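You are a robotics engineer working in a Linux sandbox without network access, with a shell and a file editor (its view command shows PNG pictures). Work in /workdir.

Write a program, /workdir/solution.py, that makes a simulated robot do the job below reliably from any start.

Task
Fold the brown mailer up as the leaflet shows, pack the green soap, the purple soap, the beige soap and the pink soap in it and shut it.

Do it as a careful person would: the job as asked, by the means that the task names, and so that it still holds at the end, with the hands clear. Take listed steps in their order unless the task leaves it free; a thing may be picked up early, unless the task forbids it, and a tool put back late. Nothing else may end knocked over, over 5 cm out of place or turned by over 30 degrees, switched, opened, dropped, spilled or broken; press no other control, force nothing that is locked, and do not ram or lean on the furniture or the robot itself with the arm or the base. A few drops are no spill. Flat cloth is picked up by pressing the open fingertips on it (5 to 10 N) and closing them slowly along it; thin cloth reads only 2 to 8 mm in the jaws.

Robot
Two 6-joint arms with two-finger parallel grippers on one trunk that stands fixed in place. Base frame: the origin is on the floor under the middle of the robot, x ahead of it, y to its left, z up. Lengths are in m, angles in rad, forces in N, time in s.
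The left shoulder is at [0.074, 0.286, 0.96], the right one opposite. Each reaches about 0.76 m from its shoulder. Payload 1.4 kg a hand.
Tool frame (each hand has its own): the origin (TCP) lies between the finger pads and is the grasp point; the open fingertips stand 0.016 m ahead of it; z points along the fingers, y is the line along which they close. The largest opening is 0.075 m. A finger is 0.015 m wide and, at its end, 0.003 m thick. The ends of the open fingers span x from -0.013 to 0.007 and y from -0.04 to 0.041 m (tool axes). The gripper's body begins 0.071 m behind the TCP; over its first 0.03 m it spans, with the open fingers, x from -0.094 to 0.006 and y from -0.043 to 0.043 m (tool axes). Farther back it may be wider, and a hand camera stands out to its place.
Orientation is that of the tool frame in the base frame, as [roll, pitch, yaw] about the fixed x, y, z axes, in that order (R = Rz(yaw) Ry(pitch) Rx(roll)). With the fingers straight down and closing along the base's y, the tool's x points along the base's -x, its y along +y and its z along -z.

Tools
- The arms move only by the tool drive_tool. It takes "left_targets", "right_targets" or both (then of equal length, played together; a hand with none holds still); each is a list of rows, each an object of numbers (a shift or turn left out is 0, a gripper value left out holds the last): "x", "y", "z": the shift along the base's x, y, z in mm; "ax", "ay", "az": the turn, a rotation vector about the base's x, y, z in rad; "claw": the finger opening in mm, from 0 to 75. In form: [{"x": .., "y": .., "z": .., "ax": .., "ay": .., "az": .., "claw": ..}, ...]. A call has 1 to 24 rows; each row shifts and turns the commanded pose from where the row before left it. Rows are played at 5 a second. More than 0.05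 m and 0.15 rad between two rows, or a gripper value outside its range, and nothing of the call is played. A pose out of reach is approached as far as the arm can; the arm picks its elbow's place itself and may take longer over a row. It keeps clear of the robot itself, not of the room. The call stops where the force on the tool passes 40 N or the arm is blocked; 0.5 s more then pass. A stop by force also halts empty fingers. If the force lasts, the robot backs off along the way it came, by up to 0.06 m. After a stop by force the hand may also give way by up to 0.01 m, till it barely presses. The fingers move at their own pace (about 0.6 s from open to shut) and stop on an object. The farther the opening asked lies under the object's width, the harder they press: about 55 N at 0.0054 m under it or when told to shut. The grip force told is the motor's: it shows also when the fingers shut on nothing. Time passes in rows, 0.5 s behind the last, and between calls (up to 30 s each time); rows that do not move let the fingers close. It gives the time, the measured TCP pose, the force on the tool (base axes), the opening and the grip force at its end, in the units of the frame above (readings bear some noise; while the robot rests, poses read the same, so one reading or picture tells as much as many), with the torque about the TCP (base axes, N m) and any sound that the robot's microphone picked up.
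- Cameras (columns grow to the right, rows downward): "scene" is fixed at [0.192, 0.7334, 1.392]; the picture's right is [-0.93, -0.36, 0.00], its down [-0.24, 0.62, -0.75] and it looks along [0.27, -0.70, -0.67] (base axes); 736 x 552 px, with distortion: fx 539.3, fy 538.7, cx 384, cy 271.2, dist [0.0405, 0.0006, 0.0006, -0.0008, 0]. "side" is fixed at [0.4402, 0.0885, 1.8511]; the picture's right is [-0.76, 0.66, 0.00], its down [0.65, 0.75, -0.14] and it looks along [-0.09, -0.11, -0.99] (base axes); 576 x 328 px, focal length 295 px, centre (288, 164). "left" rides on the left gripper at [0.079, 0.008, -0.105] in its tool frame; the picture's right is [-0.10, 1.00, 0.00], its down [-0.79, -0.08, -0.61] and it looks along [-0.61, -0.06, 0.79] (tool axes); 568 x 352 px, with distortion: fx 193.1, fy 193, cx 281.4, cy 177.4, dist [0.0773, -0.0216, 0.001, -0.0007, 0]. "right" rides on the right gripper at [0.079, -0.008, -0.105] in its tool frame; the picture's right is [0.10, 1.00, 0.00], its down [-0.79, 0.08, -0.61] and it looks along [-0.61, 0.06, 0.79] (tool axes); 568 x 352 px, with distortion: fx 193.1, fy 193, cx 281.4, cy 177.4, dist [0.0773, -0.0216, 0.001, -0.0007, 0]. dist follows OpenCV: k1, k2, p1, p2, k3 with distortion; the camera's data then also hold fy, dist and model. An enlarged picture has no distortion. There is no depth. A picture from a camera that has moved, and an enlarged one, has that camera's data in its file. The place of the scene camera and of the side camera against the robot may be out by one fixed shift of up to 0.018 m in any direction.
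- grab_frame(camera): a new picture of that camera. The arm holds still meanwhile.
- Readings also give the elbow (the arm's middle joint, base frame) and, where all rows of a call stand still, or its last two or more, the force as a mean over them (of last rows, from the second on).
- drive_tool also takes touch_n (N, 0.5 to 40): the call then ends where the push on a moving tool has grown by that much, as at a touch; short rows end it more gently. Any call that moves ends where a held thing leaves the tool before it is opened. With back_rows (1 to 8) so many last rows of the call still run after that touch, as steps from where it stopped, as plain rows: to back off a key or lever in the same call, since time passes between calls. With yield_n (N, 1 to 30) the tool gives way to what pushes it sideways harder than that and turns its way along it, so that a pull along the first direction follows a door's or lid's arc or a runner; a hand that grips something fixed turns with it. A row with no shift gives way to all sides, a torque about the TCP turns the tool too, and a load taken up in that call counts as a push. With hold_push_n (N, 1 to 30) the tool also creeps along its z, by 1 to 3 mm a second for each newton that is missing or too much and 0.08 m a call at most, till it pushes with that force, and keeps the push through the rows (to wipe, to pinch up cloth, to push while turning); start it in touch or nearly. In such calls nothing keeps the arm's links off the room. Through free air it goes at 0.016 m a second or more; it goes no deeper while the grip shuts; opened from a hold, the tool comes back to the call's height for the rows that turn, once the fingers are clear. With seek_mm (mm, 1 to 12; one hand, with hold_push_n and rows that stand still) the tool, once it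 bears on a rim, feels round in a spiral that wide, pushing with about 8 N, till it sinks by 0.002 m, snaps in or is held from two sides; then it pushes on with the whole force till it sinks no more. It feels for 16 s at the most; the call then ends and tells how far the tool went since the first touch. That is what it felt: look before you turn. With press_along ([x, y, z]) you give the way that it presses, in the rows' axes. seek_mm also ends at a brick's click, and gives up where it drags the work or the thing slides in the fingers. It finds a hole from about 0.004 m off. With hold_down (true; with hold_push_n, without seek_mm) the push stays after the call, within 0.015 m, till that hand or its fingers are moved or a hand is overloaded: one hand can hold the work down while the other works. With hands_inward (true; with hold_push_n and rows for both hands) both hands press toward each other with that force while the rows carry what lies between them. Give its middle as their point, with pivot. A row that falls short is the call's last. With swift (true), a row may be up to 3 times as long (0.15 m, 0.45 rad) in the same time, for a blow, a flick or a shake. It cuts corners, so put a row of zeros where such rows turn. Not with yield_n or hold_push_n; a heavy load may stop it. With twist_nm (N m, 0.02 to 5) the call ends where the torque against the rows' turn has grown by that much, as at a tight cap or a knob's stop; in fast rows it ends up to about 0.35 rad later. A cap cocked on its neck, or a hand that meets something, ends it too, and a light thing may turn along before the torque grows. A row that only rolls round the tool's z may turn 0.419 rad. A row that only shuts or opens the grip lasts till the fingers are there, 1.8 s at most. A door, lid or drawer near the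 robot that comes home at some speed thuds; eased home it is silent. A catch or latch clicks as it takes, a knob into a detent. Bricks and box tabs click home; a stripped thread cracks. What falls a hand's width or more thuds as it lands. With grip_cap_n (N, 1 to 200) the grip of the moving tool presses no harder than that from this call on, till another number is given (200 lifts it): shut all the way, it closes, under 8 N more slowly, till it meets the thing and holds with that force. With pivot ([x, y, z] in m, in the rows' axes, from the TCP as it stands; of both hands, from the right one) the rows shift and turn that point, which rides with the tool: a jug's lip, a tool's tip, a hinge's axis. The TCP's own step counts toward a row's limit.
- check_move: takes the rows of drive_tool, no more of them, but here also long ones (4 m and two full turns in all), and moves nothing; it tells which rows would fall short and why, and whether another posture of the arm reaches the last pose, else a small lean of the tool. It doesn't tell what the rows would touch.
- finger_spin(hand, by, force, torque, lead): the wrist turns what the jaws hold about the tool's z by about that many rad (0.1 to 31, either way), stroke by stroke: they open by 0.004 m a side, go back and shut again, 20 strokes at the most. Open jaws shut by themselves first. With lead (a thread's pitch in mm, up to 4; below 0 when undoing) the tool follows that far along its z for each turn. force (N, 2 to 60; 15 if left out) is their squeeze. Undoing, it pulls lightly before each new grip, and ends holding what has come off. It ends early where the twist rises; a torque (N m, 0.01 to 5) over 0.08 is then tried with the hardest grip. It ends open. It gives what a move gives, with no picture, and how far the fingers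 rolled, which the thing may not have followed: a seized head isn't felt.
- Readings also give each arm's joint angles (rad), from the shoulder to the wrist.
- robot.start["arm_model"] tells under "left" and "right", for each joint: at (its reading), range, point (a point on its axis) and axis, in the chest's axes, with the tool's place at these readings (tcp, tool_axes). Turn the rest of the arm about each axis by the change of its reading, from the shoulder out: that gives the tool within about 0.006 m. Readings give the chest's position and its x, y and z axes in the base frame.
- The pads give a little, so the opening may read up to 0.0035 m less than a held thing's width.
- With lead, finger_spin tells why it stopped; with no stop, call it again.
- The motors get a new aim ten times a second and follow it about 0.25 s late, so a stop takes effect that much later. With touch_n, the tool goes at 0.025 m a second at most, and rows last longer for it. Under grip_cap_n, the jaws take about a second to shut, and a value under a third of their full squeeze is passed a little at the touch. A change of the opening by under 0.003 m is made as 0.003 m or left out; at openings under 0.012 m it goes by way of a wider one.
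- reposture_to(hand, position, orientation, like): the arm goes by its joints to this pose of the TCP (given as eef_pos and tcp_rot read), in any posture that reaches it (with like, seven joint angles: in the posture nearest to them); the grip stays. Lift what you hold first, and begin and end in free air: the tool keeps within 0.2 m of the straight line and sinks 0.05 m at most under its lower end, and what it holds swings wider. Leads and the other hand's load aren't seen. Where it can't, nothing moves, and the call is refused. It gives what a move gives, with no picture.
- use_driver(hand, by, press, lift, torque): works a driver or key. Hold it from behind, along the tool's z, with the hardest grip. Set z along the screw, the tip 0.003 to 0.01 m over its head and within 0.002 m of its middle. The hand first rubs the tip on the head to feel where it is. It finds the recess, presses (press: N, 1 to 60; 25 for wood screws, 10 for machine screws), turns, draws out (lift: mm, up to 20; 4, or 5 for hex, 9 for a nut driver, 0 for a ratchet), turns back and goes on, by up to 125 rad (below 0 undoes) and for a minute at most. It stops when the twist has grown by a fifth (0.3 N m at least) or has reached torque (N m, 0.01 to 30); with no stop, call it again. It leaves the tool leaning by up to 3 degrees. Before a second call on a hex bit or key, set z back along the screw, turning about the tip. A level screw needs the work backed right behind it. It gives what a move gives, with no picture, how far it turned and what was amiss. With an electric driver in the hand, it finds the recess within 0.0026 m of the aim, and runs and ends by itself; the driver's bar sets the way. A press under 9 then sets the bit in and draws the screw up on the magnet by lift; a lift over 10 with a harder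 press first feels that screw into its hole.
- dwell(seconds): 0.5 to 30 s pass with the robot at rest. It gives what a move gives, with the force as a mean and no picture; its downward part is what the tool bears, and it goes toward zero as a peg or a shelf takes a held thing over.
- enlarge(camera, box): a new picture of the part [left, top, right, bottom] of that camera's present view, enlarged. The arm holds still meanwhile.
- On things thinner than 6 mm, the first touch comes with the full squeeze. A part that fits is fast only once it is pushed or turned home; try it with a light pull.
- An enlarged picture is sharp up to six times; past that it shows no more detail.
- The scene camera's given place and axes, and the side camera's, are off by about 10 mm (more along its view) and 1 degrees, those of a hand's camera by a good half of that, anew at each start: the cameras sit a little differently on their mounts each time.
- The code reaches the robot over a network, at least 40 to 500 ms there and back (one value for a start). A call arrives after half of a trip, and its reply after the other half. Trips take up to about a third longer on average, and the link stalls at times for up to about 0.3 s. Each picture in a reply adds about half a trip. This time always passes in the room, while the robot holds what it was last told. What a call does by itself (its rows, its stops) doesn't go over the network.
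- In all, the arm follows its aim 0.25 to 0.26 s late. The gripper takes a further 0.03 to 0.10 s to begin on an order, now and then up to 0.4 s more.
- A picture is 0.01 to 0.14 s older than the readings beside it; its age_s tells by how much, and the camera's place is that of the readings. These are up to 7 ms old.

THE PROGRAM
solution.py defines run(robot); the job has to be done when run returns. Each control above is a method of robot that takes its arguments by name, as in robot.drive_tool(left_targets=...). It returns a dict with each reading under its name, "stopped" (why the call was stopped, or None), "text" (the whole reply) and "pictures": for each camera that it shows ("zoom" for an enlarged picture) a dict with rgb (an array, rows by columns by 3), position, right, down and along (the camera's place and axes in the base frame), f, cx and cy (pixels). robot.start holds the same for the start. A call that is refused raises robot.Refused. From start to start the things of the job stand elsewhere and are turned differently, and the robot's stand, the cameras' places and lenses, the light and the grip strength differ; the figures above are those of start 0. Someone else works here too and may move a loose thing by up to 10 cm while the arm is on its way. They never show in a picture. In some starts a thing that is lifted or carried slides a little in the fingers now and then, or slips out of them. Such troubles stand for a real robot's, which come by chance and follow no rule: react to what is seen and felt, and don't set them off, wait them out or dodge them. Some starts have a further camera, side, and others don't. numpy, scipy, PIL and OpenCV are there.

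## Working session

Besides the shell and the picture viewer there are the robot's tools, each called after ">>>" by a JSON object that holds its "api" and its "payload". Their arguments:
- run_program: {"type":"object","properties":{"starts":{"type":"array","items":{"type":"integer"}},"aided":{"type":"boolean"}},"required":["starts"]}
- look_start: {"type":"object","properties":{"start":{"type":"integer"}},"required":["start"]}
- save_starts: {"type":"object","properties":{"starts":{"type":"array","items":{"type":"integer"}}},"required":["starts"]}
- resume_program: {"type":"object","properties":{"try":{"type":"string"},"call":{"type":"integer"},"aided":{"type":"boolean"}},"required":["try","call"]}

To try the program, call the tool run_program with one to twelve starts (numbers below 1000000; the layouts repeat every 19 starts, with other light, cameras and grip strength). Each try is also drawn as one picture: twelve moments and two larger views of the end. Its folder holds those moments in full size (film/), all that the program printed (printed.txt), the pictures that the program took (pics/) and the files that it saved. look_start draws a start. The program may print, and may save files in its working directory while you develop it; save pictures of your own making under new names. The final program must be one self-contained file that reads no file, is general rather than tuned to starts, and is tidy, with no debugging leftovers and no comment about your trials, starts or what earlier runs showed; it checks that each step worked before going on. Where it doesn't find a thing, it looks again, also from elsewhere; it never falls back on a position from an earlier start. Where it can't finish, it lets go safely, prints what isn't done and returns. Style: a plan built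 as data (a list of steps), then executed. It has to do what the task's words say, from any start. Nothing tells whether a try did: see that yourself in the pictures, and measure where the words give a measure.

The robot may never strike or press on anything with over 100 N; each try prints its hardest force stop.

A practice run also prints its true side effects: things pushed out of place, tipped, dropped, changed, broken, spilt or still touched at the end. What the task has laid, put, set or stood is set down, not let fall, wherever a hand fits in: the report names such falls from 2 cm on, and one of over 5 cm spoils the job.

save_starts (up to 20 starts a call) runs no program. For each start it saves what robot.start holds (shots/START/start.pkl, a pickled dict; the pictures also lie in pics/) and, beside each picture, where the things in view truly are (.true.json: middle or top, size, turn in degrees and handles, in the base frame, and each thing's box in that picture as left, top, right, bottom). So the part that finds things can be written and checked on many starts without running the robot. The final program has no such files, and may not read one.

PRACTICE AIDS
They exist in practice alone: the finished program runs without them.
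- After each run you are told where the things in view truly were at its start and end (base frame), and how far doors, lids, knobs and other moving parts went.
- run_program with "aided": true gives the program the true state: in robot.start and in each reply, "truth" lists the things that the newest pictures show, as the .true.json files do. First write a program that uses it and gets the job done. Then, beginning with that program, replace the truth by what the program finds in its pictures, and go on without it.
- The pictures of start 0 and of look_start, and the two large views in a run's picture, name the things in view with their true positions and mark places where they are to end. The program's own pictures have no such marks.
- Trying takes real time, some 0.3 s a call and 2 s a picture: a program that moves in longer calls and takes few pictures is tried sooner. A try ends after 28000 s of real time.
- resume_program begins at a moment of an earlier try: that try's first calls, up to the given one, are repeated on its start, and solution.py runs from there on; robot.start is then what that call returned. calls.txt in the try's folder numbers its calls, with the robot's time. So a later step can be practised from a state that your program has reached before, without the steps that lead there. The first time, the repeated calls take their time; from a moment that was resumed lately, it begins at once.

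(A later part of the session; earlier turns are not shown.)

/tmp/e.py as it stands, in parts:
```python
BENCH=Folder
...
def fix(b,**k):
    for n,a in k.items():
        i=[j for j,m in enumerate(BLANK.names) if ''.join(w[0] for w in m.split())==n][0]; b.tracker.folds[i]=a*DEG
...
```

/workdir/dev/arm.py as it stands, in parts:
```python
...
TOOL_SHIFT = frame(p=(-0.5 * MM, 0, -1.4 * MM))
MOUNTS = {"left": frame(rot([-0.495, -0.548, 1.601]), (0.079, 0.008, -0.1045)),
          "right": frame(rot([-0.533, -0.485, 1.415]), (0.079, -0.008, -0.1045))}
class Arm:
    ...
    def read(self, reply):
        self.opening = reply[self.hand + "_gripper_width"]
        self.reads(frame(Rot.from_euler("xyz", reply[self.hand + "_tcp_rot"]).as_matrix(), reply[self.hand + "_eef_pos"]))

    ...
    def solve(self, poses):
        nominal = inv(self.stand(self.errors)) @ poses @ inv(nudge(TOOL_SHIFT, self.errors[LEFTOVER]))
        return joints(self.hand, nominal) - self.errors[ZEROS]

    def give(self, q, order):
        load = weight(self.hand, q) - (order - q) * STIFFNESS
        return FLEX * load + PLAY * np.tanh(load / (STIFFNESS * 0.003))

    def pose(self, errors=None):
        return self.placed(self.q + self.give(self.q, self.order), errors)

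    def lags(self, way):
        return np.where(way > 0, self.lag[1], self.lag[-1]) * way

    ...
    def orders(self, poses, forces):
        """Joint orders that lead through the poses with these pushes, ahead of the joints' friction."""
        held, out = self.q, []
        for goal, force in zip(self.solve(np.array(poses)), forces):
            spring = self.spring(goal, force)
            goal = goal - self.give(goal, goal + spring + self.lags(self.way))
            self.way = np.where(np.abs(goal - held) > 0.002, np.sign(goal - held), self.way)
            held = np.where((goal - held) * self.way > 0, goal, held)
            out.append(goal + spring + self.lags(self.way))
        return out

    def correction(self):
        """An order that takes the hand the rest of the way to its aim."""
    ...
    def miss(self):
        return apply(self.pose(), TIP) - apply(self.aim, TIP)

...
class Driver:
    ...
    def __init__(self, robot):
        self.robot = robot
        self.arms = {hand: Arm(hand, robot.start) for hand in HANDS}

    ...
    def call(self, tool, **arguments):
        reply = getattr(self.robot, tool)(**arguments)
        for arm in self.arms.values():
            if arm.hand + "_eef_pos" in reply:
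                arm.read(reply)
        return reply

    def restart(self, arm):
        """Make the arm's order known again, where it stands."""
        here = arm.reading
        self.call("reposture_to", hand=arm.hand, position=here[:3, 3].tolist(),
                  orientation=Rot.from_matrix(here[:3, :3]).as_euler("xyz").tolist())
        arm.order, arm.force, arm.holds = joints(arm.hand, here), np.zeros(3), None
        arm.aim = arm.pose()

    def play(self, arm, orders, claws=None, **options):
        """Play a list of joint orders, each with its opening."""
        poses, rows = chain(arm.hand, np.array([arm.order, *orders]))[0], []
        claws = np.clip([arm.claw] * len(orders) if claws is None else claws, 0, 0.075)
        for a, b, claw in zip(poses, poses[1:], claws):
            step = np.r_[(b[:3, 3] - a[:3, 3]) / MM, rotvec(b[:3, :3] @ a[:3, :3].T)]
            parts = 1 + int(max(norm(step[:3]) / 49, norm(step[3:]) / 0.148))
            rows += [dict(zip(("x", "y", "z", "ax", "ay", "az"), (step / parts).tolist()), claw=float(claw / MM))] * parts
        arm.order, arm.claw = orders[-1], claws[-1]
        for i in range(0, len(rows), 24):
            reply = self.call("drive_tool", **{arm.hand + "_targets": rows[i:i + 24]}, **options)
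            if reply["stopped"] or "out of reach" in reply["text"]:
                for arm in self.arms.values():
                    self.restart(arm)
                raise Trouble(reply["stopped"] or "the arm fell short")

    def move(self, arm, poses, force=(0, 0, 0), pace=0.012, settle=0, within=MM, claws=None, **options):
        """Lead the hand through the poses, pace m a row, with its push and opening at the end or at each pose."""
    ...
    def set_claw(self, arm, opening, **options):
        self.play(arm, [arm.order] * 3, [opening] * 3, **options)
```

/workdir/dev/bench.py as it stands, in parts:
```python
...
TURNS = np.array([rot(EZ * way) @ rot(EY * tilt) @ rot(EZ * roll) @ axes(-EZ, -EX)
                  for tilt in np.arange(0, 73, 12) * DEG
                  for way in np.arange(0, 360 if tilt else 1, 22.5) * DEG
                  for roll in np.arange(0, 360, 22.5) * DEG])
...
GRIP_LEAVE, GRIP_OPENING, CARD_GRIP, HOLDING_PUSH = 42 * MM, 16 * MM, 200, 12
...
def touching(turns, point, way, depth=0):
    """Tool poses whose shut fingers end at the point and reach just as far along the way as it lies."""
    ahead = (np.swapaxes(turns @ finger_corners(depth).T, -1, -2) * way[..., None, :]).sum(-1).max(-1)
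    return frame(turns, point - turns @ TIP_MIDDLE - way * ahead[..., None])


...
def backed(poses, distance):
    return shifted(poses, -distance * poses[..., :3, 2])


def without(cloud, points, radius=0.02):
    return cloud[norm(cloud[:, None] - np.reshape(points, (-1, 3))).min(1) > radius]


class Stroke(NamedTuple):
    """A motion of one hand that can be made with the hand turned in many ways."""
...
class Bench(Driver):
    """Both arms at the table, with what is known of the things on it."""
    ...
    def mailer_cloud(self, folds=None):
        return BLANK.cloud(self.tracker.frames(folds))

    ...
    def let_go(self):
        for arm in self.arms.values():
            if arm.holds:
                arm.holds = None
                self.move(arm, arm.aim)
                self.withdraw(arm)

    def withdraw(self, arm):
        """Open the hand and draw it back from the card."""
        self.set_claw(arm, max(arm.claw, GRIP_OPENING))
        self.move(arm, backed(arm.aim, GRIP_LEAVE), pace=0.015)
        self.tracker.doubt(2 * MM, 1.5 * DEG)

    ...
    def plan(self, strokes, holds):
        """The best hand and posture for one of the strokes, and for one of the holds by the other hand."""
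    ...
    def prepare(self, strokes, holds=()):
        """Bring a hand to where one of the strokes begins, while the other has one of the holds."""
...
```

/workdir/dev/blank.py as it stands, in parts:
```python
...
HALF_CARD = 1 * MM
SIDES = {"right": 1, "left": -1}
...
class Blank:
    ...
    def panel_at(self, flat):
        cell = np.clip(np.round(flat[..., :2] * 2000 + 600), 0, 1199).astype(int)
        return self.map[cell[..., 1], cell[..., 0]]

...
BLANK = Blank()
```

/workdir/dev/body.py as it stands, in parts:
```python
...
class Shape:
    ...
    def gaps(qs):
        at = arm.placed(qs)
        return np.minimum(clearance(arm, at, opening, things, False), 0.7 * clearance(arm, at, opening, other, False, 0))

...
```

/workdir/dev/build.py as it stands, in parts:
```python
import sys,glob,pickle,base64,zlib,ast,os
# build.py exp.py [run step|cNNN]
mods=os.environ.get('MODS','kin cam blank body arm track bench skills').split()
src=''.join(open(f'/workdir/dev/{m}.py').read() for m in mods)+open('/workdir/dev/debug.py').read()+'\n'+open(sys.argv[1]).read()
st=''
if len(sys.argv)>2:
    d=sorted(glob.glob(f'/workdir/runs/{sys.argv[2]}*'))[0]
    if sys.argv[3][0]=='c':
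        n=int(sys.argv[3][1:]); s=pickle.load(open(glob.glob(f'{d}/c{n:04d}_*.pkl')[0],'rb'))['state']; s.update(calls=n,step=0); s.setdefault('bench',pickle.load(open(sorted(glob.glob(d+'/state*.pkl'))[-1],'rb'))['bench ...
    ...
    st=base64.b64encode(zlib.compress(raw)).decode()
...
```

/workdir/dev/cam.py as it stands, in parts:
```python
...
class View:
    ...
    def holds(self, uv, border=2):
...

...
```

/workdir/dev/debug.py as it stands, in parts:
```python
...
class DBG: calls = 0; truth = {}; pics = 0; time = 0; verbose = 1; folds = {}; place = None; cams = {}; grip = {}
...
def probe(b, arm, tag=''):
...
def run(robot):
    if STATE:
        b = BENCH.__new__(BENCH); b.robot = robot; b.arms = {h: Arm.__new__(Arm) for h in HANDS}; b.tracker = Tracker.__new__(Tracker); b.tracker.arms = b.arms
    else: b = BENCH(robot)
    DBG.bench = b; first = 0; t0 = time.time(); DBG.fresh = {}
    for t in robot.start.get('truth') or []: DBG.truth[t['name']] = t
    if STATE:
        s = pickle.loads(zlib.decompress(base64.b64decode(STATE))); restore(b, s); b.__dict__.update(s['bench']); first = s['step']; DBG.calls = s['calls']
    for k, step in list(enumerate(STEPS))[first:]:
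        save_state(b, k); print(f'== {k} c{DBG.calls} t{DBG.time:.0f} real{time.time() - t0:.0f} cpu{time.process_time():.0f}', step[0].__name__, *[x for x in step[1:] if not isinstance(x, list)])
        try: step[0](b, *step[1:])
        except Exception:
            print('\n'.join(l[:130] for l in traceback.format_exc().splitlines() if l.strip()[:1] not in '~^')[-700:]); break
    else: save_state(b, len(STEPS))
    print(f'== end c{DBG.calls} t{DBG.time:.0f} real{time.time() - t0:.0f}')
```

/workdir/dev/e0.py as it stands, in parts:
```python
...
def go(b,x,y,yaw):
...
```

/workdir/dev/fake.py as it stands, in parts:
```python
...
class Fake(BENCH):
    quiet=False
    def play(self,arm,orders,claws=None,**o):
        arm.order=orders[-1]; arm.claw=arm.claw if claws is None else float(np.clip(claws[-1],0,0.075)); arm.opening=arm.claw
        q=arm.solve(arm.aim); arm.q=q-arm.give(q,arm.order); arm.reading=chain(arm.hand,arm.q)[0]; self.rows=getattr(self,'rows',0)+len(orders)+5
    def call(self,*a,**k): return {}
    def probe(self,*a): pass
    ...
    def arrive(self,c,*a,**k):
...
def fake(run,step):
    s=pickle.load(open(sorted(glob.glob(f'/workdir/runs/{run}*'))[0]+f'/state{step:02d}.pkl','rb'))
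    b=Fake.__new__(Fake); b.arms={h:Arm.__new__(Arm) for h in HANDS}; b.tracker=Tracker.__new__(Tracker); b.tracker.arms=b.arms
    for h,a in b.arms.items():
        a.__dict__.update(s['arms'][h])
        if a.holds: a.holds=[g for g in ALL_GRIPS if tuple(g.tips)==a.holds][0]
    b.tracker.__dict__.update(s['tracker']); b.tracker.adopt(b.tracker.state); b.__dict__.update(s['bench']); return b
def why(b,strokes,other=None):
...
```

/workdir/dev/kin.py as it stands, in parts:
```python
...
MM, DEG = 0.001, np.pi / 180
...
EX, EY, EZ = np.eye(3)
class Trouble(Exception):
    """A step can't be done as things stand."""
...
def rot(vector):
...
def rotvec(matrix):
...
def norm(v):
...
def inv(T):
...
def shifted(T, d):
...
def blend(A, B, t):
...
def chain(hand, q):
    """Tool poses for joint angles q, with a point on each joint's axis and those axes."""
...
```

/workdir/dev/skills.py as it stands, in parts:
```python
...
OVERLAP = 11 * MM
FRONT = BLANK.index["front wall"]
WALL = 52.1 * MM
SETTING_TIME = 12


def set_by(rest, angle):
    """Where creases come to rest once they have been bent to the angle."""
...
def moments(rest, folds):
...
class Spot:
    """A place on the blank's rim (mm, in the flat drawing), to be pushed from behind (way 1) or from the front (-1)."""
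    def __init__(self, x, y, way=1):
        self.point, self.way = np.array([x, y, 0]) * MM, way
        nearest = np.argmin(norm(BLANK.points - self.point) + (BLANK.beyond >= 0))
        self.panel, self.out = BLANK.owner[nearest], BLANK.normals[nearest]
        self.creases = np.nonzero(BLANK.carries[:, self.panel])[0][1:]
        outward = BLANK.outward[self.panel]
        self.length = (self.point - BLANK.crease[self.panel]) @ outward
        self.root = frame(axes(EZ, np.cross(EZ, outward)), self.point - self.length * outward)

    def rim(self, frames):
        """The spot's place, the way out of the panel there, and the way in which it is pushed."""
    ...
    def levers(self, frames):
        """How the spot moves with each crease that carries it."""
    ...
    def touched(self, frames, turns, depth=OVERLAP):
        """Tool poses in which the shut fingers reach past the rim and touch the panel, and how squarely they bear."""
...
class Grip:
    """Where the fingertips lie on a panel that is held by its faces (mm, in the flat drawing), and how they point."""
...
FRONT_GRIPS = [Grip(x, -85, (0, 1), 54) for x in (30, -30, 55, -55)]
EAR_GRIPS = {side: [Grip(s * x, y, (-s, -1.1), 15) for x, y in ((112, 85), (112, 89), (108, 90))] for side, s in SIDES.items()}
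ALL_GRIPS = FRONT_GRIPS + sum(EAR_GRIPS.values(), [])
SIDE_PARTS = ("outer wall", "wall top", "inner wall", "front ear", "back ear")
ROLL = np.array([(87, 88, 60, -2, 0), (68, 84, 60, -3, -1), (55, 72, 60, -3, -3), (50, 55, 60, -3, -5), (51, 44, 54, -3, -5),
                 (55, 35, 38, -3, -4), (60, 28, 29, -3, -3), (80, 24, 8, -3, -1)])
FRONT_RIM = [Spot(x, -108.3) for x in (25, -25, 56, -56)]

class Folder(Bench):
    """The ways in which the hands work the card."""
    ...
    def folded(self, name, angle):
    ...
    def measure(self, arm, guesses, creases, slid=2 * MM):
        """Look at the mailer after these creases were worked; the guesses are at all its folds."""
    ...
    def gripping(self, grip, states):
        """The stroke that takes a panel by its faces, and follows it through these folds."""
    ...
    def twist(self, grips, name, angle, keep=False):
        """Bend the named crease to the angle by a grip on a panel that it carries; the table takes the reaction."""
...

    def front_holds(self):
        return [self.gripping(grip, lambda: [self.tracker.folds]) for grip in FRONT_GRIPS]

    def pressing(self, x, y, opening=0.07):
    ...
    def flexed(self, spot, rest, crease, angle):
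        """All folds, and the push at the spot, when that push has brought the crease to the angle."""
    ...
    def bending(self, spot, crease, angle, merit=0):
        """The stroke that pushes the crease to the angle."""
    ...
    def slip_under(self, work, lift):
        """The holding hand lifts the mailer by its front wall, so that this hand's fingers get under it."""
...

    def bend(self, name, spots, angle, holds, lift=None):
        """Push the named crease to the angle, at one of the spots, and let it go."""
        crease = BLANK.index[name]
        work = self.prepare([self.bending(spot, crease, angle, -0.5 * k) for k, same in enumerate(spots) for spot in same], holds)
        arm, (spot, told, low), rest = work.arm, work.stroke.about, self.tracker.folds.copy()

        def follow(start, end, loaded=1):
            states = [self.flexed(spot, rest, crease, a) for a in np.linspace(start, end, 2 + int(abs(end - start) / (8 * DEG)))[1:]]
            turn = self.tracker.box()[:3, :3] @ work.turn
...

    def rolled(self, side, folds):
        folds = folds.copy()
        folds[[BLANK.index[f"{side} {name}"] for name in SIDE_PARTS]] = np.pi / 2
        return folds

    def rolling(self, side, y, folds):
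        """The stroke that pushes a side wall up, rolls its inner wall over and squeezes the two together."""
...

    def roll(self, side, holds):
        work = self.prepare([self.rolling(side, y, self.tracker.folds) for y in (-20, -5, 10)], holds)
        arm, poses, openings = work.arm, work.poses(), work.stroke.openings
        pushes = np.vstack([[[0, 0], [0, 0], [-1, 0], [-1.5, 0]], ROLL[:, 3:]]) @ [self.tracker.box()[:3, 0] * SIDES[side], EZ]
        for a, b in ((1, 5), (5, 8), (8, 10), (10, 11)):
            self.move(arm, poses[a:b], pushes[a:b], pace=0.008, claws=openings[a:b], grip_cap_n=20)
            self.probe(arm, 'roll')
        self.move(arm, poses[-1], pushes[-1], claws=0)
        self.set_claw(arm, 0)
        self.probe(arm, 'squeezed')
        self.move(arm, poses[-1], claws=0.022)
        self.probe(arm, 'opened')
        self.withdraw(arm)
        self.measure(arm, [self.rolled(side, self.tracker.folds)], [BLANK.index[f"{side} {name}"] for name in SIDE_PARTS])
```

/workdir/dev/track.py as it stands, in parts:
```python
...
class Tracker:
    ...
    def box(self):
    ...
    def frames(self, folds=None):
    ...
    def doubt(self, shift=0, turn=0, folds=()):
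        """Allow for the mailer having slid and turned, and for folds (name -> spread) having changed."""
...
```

```bash
cd /workdir; python3 - <<'E'
s=open('/workdir/dev/skills.py').read()
a=s.index("    def roll(self, side, holds):")
s=s[:a]+'''    def roll(self, side, holds):
        work = self.prepare([self.rolling(side, y, self.tracker.folds) for y in (-20, -5, 10)], holds)
        arm, poses, openings = work.arm, work.poses(), work.stroke.openings
        outward = self.tracker.box()[:3, 0] * SIDES[side]
        pushes = np.vstack([[[0, 0], [0, 0], [-1, 0], [-1.5, 0]], ROLL[:, 3:]]) @ [outward, EZ]
        for a, b in ((1, 5), (5, 8), (8, 11), (11, 12)):
            self.move(arm, poses[a:b], pushes[a:b], pace=0.008, claws=openings[a:b], grip_cap_n=CARD_GRIP)
            self.probe(arm, 'roll')
        self.heard.clear()
        for lean in (5, 7, 9):
            self.move(arm, poses[-1], claws=3 * MM)
            self.set_claw(arm, 3 * MM)
            self.probe(arm, 'squeezed')
            arm.aim = arm.pose()
            self.move(arm, arm.aim, lean * (outward - EZ))
            self.set_claw(arm, 12 * MM)
            self.probe(arm, 'eased')
            if self.heard.count("click") >= 2:
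                break
        self.move(arm, arm.aim, claws=0.022)
        self.withdraw(arm, 0.06)
        self.measure(arm, [self.rolled(side, self.tracker.folds)], [BLANK.index[f"{side} {name}"] for name in SIDE_PARTS])
'''
s=s.replace("(60, 28, 29, -3, -3), (80, 24, 8, -3, -1)])","(60, 28, 29, -3, -5), (67, 20, 22, -2, -10), (80, 17, 8, 0, 0)])")
open('/workdir/dev/skills.py','w').write(s)
s=open('/workdir/dev/bench.py').read()
s=s.replace("def withdraw(self, arm):","def withdraw(self, arm, distance=GRIP_LEAVE):").replace("backed(arm.aim, GRIP_LEAVE), pace=0.015","backed(arm.aim, distance), pace=0.015")
open('/workdir/dev/bench.py','w').write(s)
s=open('/workdir/dev/arm.py').read()
s=s.replace("        self.robot = robot\n","        self.robot, self.heard = robot, []\n").replace("""        reply = getattr(self.robot, tool)(**arguments)
""","""        reply = getattr(self.robot, tool)(**arguments)
        self.heard += str(reply.get("heard", "")).replace(",", " ").split()
""")
open('/workdir/dev/arm.py','w').write(s)
s=open('/workdir/dev/debug.py').read()
s=s.replace("b = BENCH.__new__(BENCH); b.robot = robot;","b = BENCH.__new__(BENCH); b.robot = robot; b.heard = [];")
open('/workdir/dev/debug.py','w').write(s)
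E
(cat dev/e0.py; cat <<'E'
def test(b):
    a=b.arms['right']; print(type(DBG.__dict__.get('reply',{}).get('heard')))
    b.withdraw(a,0.06); fix(b,row=90,rwt=84,riw=96,rbe=90,rfe=90,low=5,lfe=77,bw=90); b.measure(a,[b.tracker.folds],[7,8,9],8*MM)
    b.let_go(); b.measure(b.arms['left'],[b.folded('left outer wall',x*DEG) for x in (5,20,40)],[2,11,12,13])
STEPS=[(test,),(outer,'left'),(roll2,'left'),(Bench.let_go,),(zoom,'r2')]
E
) > /tmp/e.py; python3 dev/build.py /tmp/e.py 051 c467
```

```text
resume 051_start11 call 467
```

>>> {"api": "resume_program", "payload": {"try": "051_start11", "call": 467, "aided": true}}

```text
start 11: the program ran to its end; ended at 826 s after 80 calls; force stops 0; side effects: none; picture: runs/052_start11/film.png
truly, at the start (base frame, m): brown mailer middle [0.373, 0.154, 0.741], turned -109.0 degrees; green soap middle [0.428, -0.239, 0.754], turned 149.0 degrees; brown mailer inside top [0.377, 0.152, 0.742], turned -109.0 degrees; purple soap middle [0.358, -0.204, 0.754], turned 152.0 degrees; beige soap middle [0.396, -0.303, 0.754], turned 155.0 degrees; pink soap middle [0.326, -0.269, 0.754], turned 158.0 degrees; green soap tray middle [0.377, -0.254, 0.745], turned 154.0 degrees; brown mailer right front ear middle [0.261, 0.077, 0.741], turned to -0.0 degrees (shut 90.0, open 0.0); brown mailer right wall top middle [0.327, 0.019, 0.741], turned to 0.0 degrees (shut 90.0, open 0.0); brown mailer right inner wall middle [0.318, -0.008, 0.741], turned to 0.0 degrees (shut 90.0, open 0.0); brown mailer right outer wall middle [0.337, 0.046, 0.741], turned to -0.0 degrees (shut 90.0, open 0.0); brown mailer right back ear middle [0.415, 0.024, 0.741], turned to 0.0 degrees (shut 90.0, open 0.0); brown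 mailer front wall middle [0.295, 0.18, 0.741], turned to 0.0 degrees (shut 90.0, open 0.0); brown mailer back wall middle [0.451, 0.127, 0.741], turned to -0.0 degrees (shut 90.0, open 0.0); brown mailer right lid wing middle [0.498, 0.009, 0.741], turned to 0.0 degrees (shut 90.0, open 0.0); brown mailer left front ear middle [0.332, 0.283, 0.741], turned to -0.0 degrees (shut 90.0, open 0.0)
truly, at the end (base frame, m): brown mailer middle [0.401, 0.056, 0.741], turned -91.0 degrees; green soap middle [0.428, -0.239, 0.754], turned 149.0 degrees; brown mailer inside top [0.405, 0.056, 0.742], turned -91.0 degrees; purple soap middle [0.358, -0.204, 0.754], turned 152.0 degrees; beige soap middle [0.396, -0.303, 0.754], turned 155.0 degrees; pink soap middle [0.326, -0.269, 0.754], turned 158.0 degrees; brown mailer right wall top middle [0.399, -0.028, 0.794], turned to 83.0 degrees (shut 90.0, open 0.0); brown mailer left wall top middle [0.403, 0.141, 0.794], turned to 83.9 degrees (shut 90.0, open 0.0); brown mailer left front ear middle [0.371, 0.142, 0.766], turned to 89.5 degrees (shut 90.0, open 0.0); brown mailer right inner wall middle [0.399, -0.025, 0.769], turned to 96.2 degrees (shut 90.0, open 0.0); brown mailer right outer wall middle [0.398, -0.031, 0.768], turned to 89.5 degrees (shut 90.0, open 0.0); brown mailer left inner wall middle [0.403, 0.138, 0.769], turned to 96.4 degrees (shut 90.0, open 0.0); brown mailer left outer wall middle [0.403, 0.144, 0.768], turned to 89.6 degrees (shut 90.0, open 0.0); brown mailer front wall middle [0.344, 0.058, 0.767], turned to 89.3 degrees (shut 90.0, open 0.0); brown mailer right back ear middle [0.43, -0.029, 0.766], turned to 89.5 degrees (shut 90.0, open 0.0); brown mailer left back ear middle [0.435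, 0.14, 0.766], turned to 89.5 degrees (shut 90.0, open 0.0)
truly, parts that move: brown mailer right front ear turns from 90 (shut) to 0 (open) degrees: -0 at the start, -0 to 89.8 on the way, 89.5 at the end; brown mailer right wall top turns from 90 (shut) to 0 (open) degrees: 0 at the start, 0 to 83.8 on the way, 83 at the end; brown mailer right inner wall turns from 90 (shut) to 0 (open) degrees: 0 at the start, 0 to 108.1 on the way, 96.2 at the end; brown mailer right outer wall turns from 90 (shut) to 0 (open) degrees: -0 at the start, -0 to 90.4 on the way, 89.5 at the end; brown mailer right back ear turns from 90 (shut) to 0 (open) degrees: 0 at the start, 0 to 89.5 on the way, 89.5 at the end; brown mailer front wall turns from 90 (shut) to 0 (open) degrees: 0 at the start, 0 to 89.3 on the way, 89.3 at the end; brown mailer back wall turns from 90 (shut) to 0 (open) degrees: -0 at the start, -0 to 89.6 on the way, 86.7 at the end; brown mailer right lid wing turns from 90 (shut) to 0 (open) degrees: 0 at the start, 0 to 0.3 on the way, 0.3 at the end
c493 look l 0.67/162 d1.0 tip[-76.9 -43.2  99.2] F[ 2.6  1.5 -1.9] lfe=77~1(90) low=91~1(90) lwtT=12~9(9) liw=6~11(7) M(406, 51, 743, -92, 2) est[410.2  52.7 -92.2]
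  c496 look l 0.73/234 d3.3 tip[-158.   -41.3   84.3] F[-3.2 -1.5  4. ] lfe=77~1(83) low=46~1(45) lwtT=4~11(1) liw=2~11(1)
== 2 c496 t758 real69 cpu4 roll2 left
  c499 arrive r s2.4 z[-7  1 -7] x[ 7  1 -7]
  c502 look r 0.47/181 d0.1 tip[ 59.8 -63.7  57.3] F[-1.5  0.6 -1.1] bw=90~0(87) M(404, 51, 741, -92, 0) est[410.   55.8 -92.2]
  c508 arrive l s3.0 z[ 0  5 -9] x[ 0 -9 -5]
  c510 look l 0.41/128 d0.5 tip[-213.3  -17.6   63. ] F[-0.2 -0.6  3.9] M(405, 51, 743, -93, 1) est[410.   55.8 -92.2]
  c514 probe roll tip[-111.7  -17.4   91.1] z[ 0.2  5.1 -8.6] w60.2 g0 F[ 0.3 -1.4  1.3] lfe=77~1(90) low=46~1(90) lwtT=4~11(6) liw=2~11(4)
  c516 probe roll tip[-74.  -19.5  54.5] z[ 0.2  5.  -8.7] w60.2 g0 F[ 2.1  1.9 -7.4] lbe=73~1(90) lwtT=4~11(81) liw=2~11(12)
  c518 probe roll tip[-69.5 -17.6  30.5] z[ 0.1  5.  -8.6] w29.4 g1 F[ 2.7  2.6 -9.4] lwtT=4~11(101) liw=2~11(37) M(405, 51, 742, -93, 1) est[410.   55.8 -92.2]
  c520 probe roll tip[-73.4 -20.6  19.4] z[ 0.   5.  -8.6] w20.7 g3 F[  1.1   2.2 -13.8] fw=85~0(86) liw=2~11(59) M(405, 51, 741, -93, 0) est[410.   55.8 -92.2]
  c523 probe squeezed tip[-81.4 -20.   19.5] z[ 0.1  5.  -8.6] w7.0 g48 F[-0.1 -1.2  4.5] lwtT=4~11(71) liw=2~11(109)
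  c526 probe eased tip[-85.6 -21.7  18.4] z[-0.1  5.  -8.7] w12.6 g3 F[-6.3 -3.2  2.7] lwtT=4~11(78) liw=2~11(102) M(405, 52, 742, -92, 0) est[410.   55.8 -92.2]
  c529 probe squeezed tip[-83.9 -23.   18.3] z[ 0.   5.  -8.7] w7.3 g47 F[-0.5 -3.7  8.6] M(404, 54, 742, -92, 0) est[410.   55.8 -92.2]
  c532 probe eased tip[-88.7 -25.4  17.1] z[-0.2  4.9 -8.7] w12.9 g3 F[-7.7 -2.7 -0.2] lwtT=4~11(82) liw=2~11(98) M(403, 55, 742, -91, 0) est[410.   55.8 -92.2]
  c535 probe squeezed tip[-86.4 -25.6  17.5] z[-0.1  4.9 -8.7] w7.3 g40 F[ 0.5 -1.3  7.1] M(404, 56, 742, -92, 1) est[410.   55.8 -92.2]
   !! c537 heard: click, click
  c538 probe eased tip[-94.3 -31.1  10.8] z[-0.4  4.7 -8.8] w13.2 g4 F[-9.8 -0.9 -8.5] lwtT=4~11(84) M(400, 62, 742, -90, 1) est[410.   55.8 -92.2]
  c542 look l 0.68/139 d11.0 tip[-80.7 -41.7  72.2] F[-1.  -3.   5.7] fw=85~0(89) lbe=90~8(90) lfe=90~8(90) low=90~1(90) lwtT=90~14(84) liw=90~13(96) M(400, 62, 745, -90, 4) est[403.8  63.3 -90. ]
== 3 c542 t820 real184 cpu7 let_go
== 4 c545 t826 real191 cpu7 zoom r2
  c547 zoom r2 M(401, 56, 741, -91, 0) est[403.8  63.3 -90. ]
== end c547 t826 real192
```

```bash
cd /workdir; python3 - <<'E'
s=open('/workdir/dev/arm.py').read()
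a=s.index("    def play(self, arm, orders")
s=s[:a]+'''    def play(self, plans, **options):
        """Play lists of joint orders together, for one arm or both, each order with its opening."""
        steps, rows = {}, {}
        for arm, (orders, _) in plans.items():
            poses = chain(arm.hand, np.array([arm.order, *orders]))[0]
            steps[arm] = np.hstack([np.diff(poses[:, :3, 3], axis=0) / MM, rotvec(poses[1:, :3, :3] @ inv(poses[:-1])[:, :3, :3])])
        parts = 1 + np.max([np.maximum(norm(step[:, :3]) / 49, norm(step[:, 3:]) / 0.148) for step in steps.values()], 0).astype(int)
        for arm, (orders, claws) in plans.items():
            table = np.column_stack([steps[arm] / parts[:, None], np.clip(np.broadcast_to(claws, len(orders)) / MM, 0, 75)])
            rows[arm.hand + "_targets"] = [dict(zip(ROW, row)) for row in np.repeat(table, parts, 0).tolist()]
            arm.order, arm.claw = orders[-1], table[-1, -1] * MM
        for i in range(0, parts.sum(), 24):
            reply = self.call("drive_tool", **{name: rows[name][i:i + 24] for name in rows}, **options)
            if reply["stopped"] or "out of reach" in reply["text"]:
                for arm in self.arms.values():
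                    self.restart(arm)
                raise Trouble(reply["stopped"] or "the arm fell short")

    def move(self, arm, poses, force=(0, 0, 0), pace=0.012, settle=0, within=MM, claws=None, braced=False, **options):
        """Lead the hand through the poses, pace m a row, with its push and opening at the end or at each pose.
        If braced, the other hand pushes back by as much as this push grows."""
        poses = [arm.aim] + list(np.reshape(poses, (-1, 4, 4)))
        forces = np.vstack([arm.force, np.broadcast_to(force, (len(poses) - 1, 3))])
        claws = np.r_[arm.claw, np.broadcast_to(arm.claw if claws is None else claws, len(poses) - 1)]
        rows = [max(norm(b[:3, 3] - a[:3, 3]) / pace, norm(rotvec(b[:3, :3] @ a[:3, :3].T)) / min(8 * pace, 0.13), 1e-3)
                for a, b in zip(poses, poses[1:])]
        clock = np.r_[0, np.cumsum(np.max([rows, norm(np.diff(forces, axis=0)) / 8, np.abs(np.diff(claws)) / pace], 0))]
        at = np.interp(np.r_[np.linspace(0, clock[-1], int(clock[-1]) + 2)[1:], clock[-1]], clock, np.arange(len(poses)))
        legs = np.minimum(at.astype(int), len(poses) - 2)
        forces = forces[legs] + (at - legs)[:, None] * (forces[legs + 1] - forces[legs])
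        plans = {}
        if braced:
            other = self.other(arm)
            plans[other] = other.orders([other.aim] * len(at), other.force + arm.force - forces), other.claw
        plans[arm] = arm.orders([blend(poses[i], poses[i + 1], t - i) for i, t in zip(legs, at)], forces), np.interp(at, np.arange(len(poses)), claws)
        self.play(plans, **options)
        self.settle(arm, settle, within)

    def settle(self, arm, times, within=MM):
        for _ in range(times):
            if norm(arm.miss()) > within:
                self.play({arm: ([arm.correction()] * 2, arm.claw)})

    def set_claw(self, arm, opening, **options):
        self.play({arm: ([arm.order] * 3, opening)}, **options)
'''
s=s.replace("""            out.append(goal + spring + self.lags(self.way))
        return out""","""            out.append(goal + spring + self.lags(self.way))
        self.aim, self.force = poses[-1], forces[-1]
        return out""")
s=s.replace("MOUNTS = {",'ROW = ("x", "y", "z", "ax", "ay", "az", "claw")\nMOUNTS = {',1)
open('/workdir/dev/arm.py','w').write(s)

s=open('/workdir/dev/fake.py').read()
a=s.index("    def play("); e=s.index("    def call(")
s=s[:a]+'''    def play(self,plans,**o):
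        for arm,(orders,claws) in plans.items():
            arm.order=orders[-1]; arm.claw=float(np.clip(np.ravel(claws)[-1],0,0.075)); arm.opening=arm.claw
            q=arm.solve(arm.aim); arm.q=q-arm.give(q,arm.order); arm.reading=chain(arm.hand,arm.q)[0]
        self.rows=getattr(self,'rows',0)+len(orders)+5; self.heard=['click']*2
'''+s[e:]
s=s.replace("b=Fake.__new__(Fake);","b=Fake.__new__(Fake); b.heard=[];")
open('/workdir/dev/fake.py','w').write(s)

s=open('/workdir/dev/skills.py').read()
a=s.index("    def bend(self, name, spots"); e=s.index("    def rolled(")
s=s[:a]+'''    def bend(self, name, spots, angle, holds, lift=None, setting=0):
        """Push the named crease to the angle, at one of the spots, and let it go."""
        crease = BLANK.index[name]
        work = self.prepare([self.bending(spot, crease, angle, -0.5 * k) for k, same in enumerate(spots) for spot in same], holds)
        arm, (spot, start, low), rest = work.arm, work.stroke.about, self.tracker.folds.copy()

        def follow(begin, end, loaded):
            states = [self.flexed(spot, rest, crease, a) for a in np.linspace(begin, end, 2 + int(abs(end - begin) / (8 * DEG)))[1:]]
            poses = [spot.touched(self.tracker.frames(folds), self.tracker.box()[:3, :3] @ work.turn)[0] for folds, _ in states]
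            self.move(arm, poses, [loaded * push for _, push in states], pace=0.01, settle=loaded, within=3 * MM, braced=True)

        if low:
            self.slip_under(work, lift)
        else:
            self.move(arm, work.poses()[1], pace=0.008)
        for begin, end in zip(*(start + (angle - start) * np.array([[0, 0.4, 0.8], [0.4, 0.8, 1]]))):
            follow(begin, end, 1)
            self.probe(arm, f'{end / DEG:.0f} miss{arm.miss() / MM} holder{self.other(arm).miss() / MM}')
        if setting:
            self.call("dwell", seconds=setting)
        before, rest = rest, set_by(rest, self.folded(name, angle))
        follow(angle, rest[crease], 0)
        _, out, normal = spot.rim(self.tracker.frames(rest))
        self.move(arm, shifted(arm.aim, 0.015 * out - 0.01 * normal * (normal[2] < 0.9)))
        self.measure(arm, [rest, before], spot.creases)

'''+s[e:]
s=s.replace("ALL_GRIPS = FRONT_GRIPS +","FLAP_GRIPS = [Grip(x, 238, (0, -1), 60) for x in (0, 40, -40)]\nALL_GRIPS = FRONT_GRIPS + FLAP_GRIPS +")
s=s.replace("""    def front_holds(self):
        return [self.gripping(grip, lambda: [self.tracker.folds]) for grip in FRONT_GRIPS]
""","""    def holds(self, grips):
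        return [self.gripping(grip, lambda: [self.tracker.folds]) for grip in grips]

    def front_holds(self):
        return self.holds(FRONT_GRIPS)
""")
s+='''
    def lidded(self, lid, flap):
        folds = self.folded("lid", lid)
        folds[FLAP] = flap
        return folds

    def poking(self, spot, states, press=0):
        """The stroke that keeps the shut fingertips on a spot of a panel's face, through these folds."""
        def course(turns):
            turns = self.tracker.box()[:3, :3] @ turns
            places = [spot.rim(self.tracker.frames(folds)) for folds in states]
            poses = [touching(turns, point - normal * HALF_CARD, normal) for point, _, normal in places]
            square = np.min([turns[..., 2] @ normal for _, _, normal in places], 0)
            return [shifted(poses[0], -0.012 * (places[0][2] + turns[..., 2])), *poses], 2 * square - 9 * (square < 0.3)
        scenes = [without(self.mailer_cloud(folds), spot.rim(self.tracker.frames(folds))[0], 0.016) for folds in states]
        return Stroke(course, TURNS, scenes[:1] + scenes, [0] * (len(scenes) + 1), spot, press)

    def tuck(self):
        """One hand lowers the lid by its flap, and tucks that in while the other bears on the lid's hinge."""
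        rest = self.tracker.folds.copy()
        states = [rest] + [self.lidded(lid, max(flap, rest[FLAP])) for lid, flap in TUCK]
        self.let_go()
        work, hold = self.plan([self.poking(Spot(x, 243), states) for x in (0, 25, -25)],
                               [self.poking(Spot(x, 120), states[2:], HOLDING_PUSH) for x in (0, 30, -30)])
        arm, holder, spot = work.arm, hold.arm, work.stroke.about
        pushes = [np.linalg.lstsq(spot.levers(self.tracker.frames(folds))[1:], moments(rest, folds)[spot.creases[1:]], rcond=None)[0] for folds in states]
        self.arrive(work)
        poses = work.poses()[1:]
        self.move(arm, poses[:3], pushes[:3], pace=0.008, settle=1, within=3 * MM)
        self.probe(arm, 'lowered')
        arm.holds = spot
        self.tracker.folds[:] = states[2]
        self.tracker.doubt(3 * MM, 2 * DEG, {"lid": 5 * DEG, "tuck flap": 8 * DEG})
        self.arrive(hold)
        self.move(holder, hold.poses()[1], pace=0.008)
        self.move(holder, holder.aim, -15 * EZ)
        self.probe(holder, 'held')
        poses = work.poses()[1:]
        for k in range(3, len(states)):
            self.move(arm, poses[k], pushes[k], pace=0.006, settle=1, within=2 * MM, braced=True)
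            self.probe(arm, f'{TUCK[k - 1] / DEG} miss{arm.miss() / MM} holder{holder.miss() / MM}')
        arm.holds = None
        self.move(arm, backed(arm.aim, 0.025), braced=True)
        self.probe(arm, 'off')
        self.move(holder, holder.aim)
        self.move(holder, backed(holder.aim, 0.04))
        self.measure(holder, [states[-1], self.lidded(90 * DEG, 90 * DEG), set_by(rest, states[-1])], spot.creases)

    def press_lid(self):
        work = self.prepare([self.poking(Spot(0, 200), [self.tracker.folds, self.lidded(90 * DEG, 90 * DEG)], HOLDING_PUSH)])
        arm = work.arm
        self.move(arm, work.poses()[1:], [0 * EZ, -4 * EZ], pace=0.008)
        self.probe(arm, 'down')
        self.move(arm, arm.aim, -10 * EZ)
        self.probe(arm, 'pressed')
        self.move(arm, shifted(arm.aim, 0.05 * EZ))
        self.measure(arm, [self.lidded(90 * DEG, 90 * DEG), self.tracker.folds], [LID, FLAP])
'''
s=s.replace('FRONT = BLANK.index["front wall"]','FRONT, BACK, LID, FLAP = (BLANK.index[name] for name in ("front wall", "back wall", "lid", "tuck flap"))')
s=s.replace("FRONT_RIM =","TUCK = np.array([(30, 62), (52, 70), (54, 90), (57, 106), (66, 106), (73, 104)]) * DEG\nFRONT_RIM =")
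s=s.replace("""        nearest = np.argmin(norm(BLANK.points - self.point) + (BLANK.beyond >= 0))
        self.panel, self.out = BLANK.owner[nearest], BLANK.normals[nearest]
""","""        gaps = norm(BLANK.points - self.point) + (BLANK.beyond >= 0)
        nearest = np.argmin(gaps)
        self.panel = BLANK.owner[nearest] if gaps[nearest] < 4 * MM else BLANK.panel_at(self.point)
        self.out = BLANK.normals[nearest]
""")
open('/workdir/dev/skills.py','w').write(s)
E
cat >> dev/e0.py <<'E'
def wing(b,s,angle=155): b.bend(s+' wing',[[Spot(SIDES[s]*120.7,y) for y in (192,170)]+[Spot(SIDES[s]*114,199)]],angle*DEG,b.holds(FLAP_GRIPS),setting=5)
def flap(b,angle=105): b.twist(FLAP_GRIPS,'tuck flap',angle*DEG)
E
cat > /tmp/t.py <<'E'
exec(open('/workdir/dev/fake.py').read()); b=fake('052',5)
print(b.tracker.folds/DEG, b.tracker.place)
for st in [(wing,'right'),(wing,'left'),(flap,),(Folder.tuck,),(Folder.press_lid,)]:
    print(st[0].__name__,st[1:]); t=time.time()
    try: st[0](b,*st[1:])
    except Trouble as e:
        print('trouble',e); break
E
python3 /tmp/t.py
```

```text
[-0.  85.5 89.6  0.   0.  90.  90.  92.3 83.7 96.1  0.  90.  90.  89.7 90.1 89.9  0. ] [ 0.4  0.1 -1.6]
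wing ('right',)
   l s2.7 z[ 5  0 -9] x[9 0 5] at[-40  57 182]
   r s4.2 z[-8  3 -5] x[ 6  2 -8] at[114  71 136]
wing ('left',)
   r s2.7 z[-7  0 -7] x[ 7  0 -7] at[ 40  57 182]
   l s4.0 z[ 5  5 -7] x[ 8 -5  3] at[-112   69  137]
flap ()
trouble no hand gets there
```

```bash
cd /workdir; cat > /tmp/t.py <<'E'
exec(open('/workdir/dev/fake.py').read()); b=fake('052',5); b.quiet=True
wing(b,'right'); wing(b,'left'); b.let_go(); print(b.tracker.folds/DEG)
for lid in (0,-15,-30):
  print('lid',lid)
  st=lambda: [b.lidded(l*DEG,f*DEG) for l,f in zip(np.linspace(0,lid,3),(0,52,105))]
  why(b,[b.gripping(g,st) for g in [Grip(0,238,(0,-1),60),Grip(40,242,(-1,-1),45),Grip(-40,242,(1,-1),45),Grip(52,245,(-1,-1),45),Grip(-52,245,(1,-1),45)]])
E
python3 /tmp/t.py
```

```text
[-0.  85.5 89.6  0.   0.  90.  90.  92.3 83.7 96.1 82.6 90.  90.  89.7 90.1 89.9 82.6]
lid 0
[  0. 238.] n82 | l reach0 +trunk0 clear50 best4.1 both0 | r reach0 +trunk0 clear49 best4.1 both0
[ 40. 242.] n62 | l reach0 +trunk0 clear19 best4.0 both0 | r reach0 +trunk0 clear19 best4.1 both0
[-40. 242.] n62 | l reach0 +trunk0 clear19 best3.8 both0 | r reach0 +trunk0 clear19 best4.1 both0
[ 52. 245.] n62 | l reach0 +trunk0 clear16 best3.5 both0 | r reach0 +trunk0 clear16 best4.0 both0
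[-52. 245.] n62 | l reach0 +trunk0 clear16 best3.3 both0 | r reach0 +trunk0 clear16 best4.0 both0
lid -15
[  0. 238.] n82 | l reach0 +trunk0 clear50 best5.0 both0 | r reach9 +trunk9 clear50 best5.0 both8 [4.5 5.  5.  4.9]
[ 40. 242.] n62 | l reach0 +trunk0 clear19 best5.0 both0 | r reach6 +trunk6 clear19 best5.0 both1 [5.  5.  5.  3.3]
[-40. 242.] n62 | l reach5 +trunk5 clear19 best5.0 both0 [5.  2.4 1.1 0. ] | r reach0 +trunk0 clear19 best5.0 both0
[ 52. 245.] n62 | l reach0 +trunk0 clear16 best5.0 both0 | r reach4 +trunk4 clear16 best5.0 both0 [5.  5.  4.5 0. ]
[-52. 245.] n62 | l reach5 +trunk5 clear16 best5.0 both0 [5.  4.4 3.1 0. ] | r reach0 +trunk0 clear16 best5.0 both0
lid -30
[  0. 238.] n82 | l reach32 +trunk32 clear50 best5.0 both16 [5. 5. 5. 5.] | r reach9 +trunk9 clear50 best5.0 both8 [4.5 5.  5.  4.9]
[ 40. 242.] n62 | l reach0 +trunk0 clear19 best5.0 both0 | r reach21 +trunk21 clear19 best5.0 both6 [5.  5.  5.  3.3]
[-40. 242.] n62 | l reach47 +trunk47 clear19 best5.0 both10 [5.  5.  5.  4.8] | r reach0 +trunk0 clear19 best5.0 both0
[ 52. 245.] n62 | l reach0 +trunk0 clear16 best5.0 both0 | r reach21 +trunk21 clear16 best5.0 both4 [5.  5.  5.  2.6]
[-52. 245.] n62 | l reach45 +trunk45 clear16 best5.0 both7 [5.  5.  5.  3.7] | r reach0 +trunk0 clear16 best5.0 both0
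```

```bash
cd /workdir; python3 - <<'E'
s=open('/workdir/dev/skills.py').read()
s=s.replace('''            turns = self.tracker.box()[:3, :3] @ turns
            places = [spot.rim(self.tracker.frames(folds)) for folds in states]
            poses = [touching(turns, point - normal * HALF_CARD, normal) for point, _, normal in places]
            square = np.min([turns[..., 2] @ normal for _, _, normal in places], 0)
            return [shifted(poses[0], -0.012 * (places[0][2] + turns[..., 2])), *poses], 2 * square - 9 * (square < 0.3)
''','''            box = self.tracker.box()[:3, :3]
            places = [spot.rim(self.tracker.frames(folds)) for folds in states]
            poses = [touching(box @ rot(EX * TURNS_ALONG * (folds - states[-1])[[LID, FLAP]].sum()) @ turns, point - normal * HALF_CARD, normal)
                     for folds, (point, _, normal) in zip(states, places)]
            square = np.min([pose[..., :3, 2] @ normal for pose, (_, _, normal) in zip(poses, places)], 0)
            return [shifted(backed(poses[0], 0.012), -0.012 * places[0][2]), *poses], 2 * square - 9 * (square < 0.4)
''')
s=s.replace("SETTING_TIME = 12","SETTING_TIME = 12\nTURNS_ALONG = 0.35")
open('/workdir/dev/skills.py','w').write(s)
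E
cat > /tmp/t.py <<'E'
exec(open('/workdir/dev/fake.py').read()); b=fake('052',5); b.quiet=True
wing(b,'right'); wing(b,'left'); b.let_go(); b.quiet=False
for a in (95,85,75,65):
    try: flap(b,a); print(a); break
    except Trouble as e: print(a,e)
t=time.time(); b.tuck(); print(time.time()-t); b.press_lid()
E
python3 /tmp/t.py
```

```text
95 no hand gets there
   r s2.8 z[-7  0 -7] x[ 7  0 -7] at[  0  57 182]
85Traceback (most recent call last):
  File "/tmp/t.py", line 6, in <module>
    t=time.time(); b.tuck(); print(time.time()-t); b.press_lid()
                   ~~~~~~^^
  File "/workdir/dev/skills.py", line 351, in tuck
    work, hold = self.plan([self.poking(Spot(x, 243), states) for x in (0, 25, -25)],
                 ~~~~~~~~~^^^^^^^^^^^^^^^^^^^^^^^^^^^^^^^^^^^^^^^^^^^^^^^^^^^^^^^^^^^
                           [self.poking(Spot(x, 120), states[2:], HOLDING_PUSH) for x in (0, 30, -30)])
                           ^^^^^^^^^^^^^^^^^^^^^^^^^^^^^^^^^^^^^^^^^^^^^^^^^^^^^^^^^^^^^^^^^^^^^^^^^^^^
  File "/workdir/dev/bench.py", line 172, in plan
    raise Trouble("no hand gets there")
lib.Trouble: no hand gets there
```

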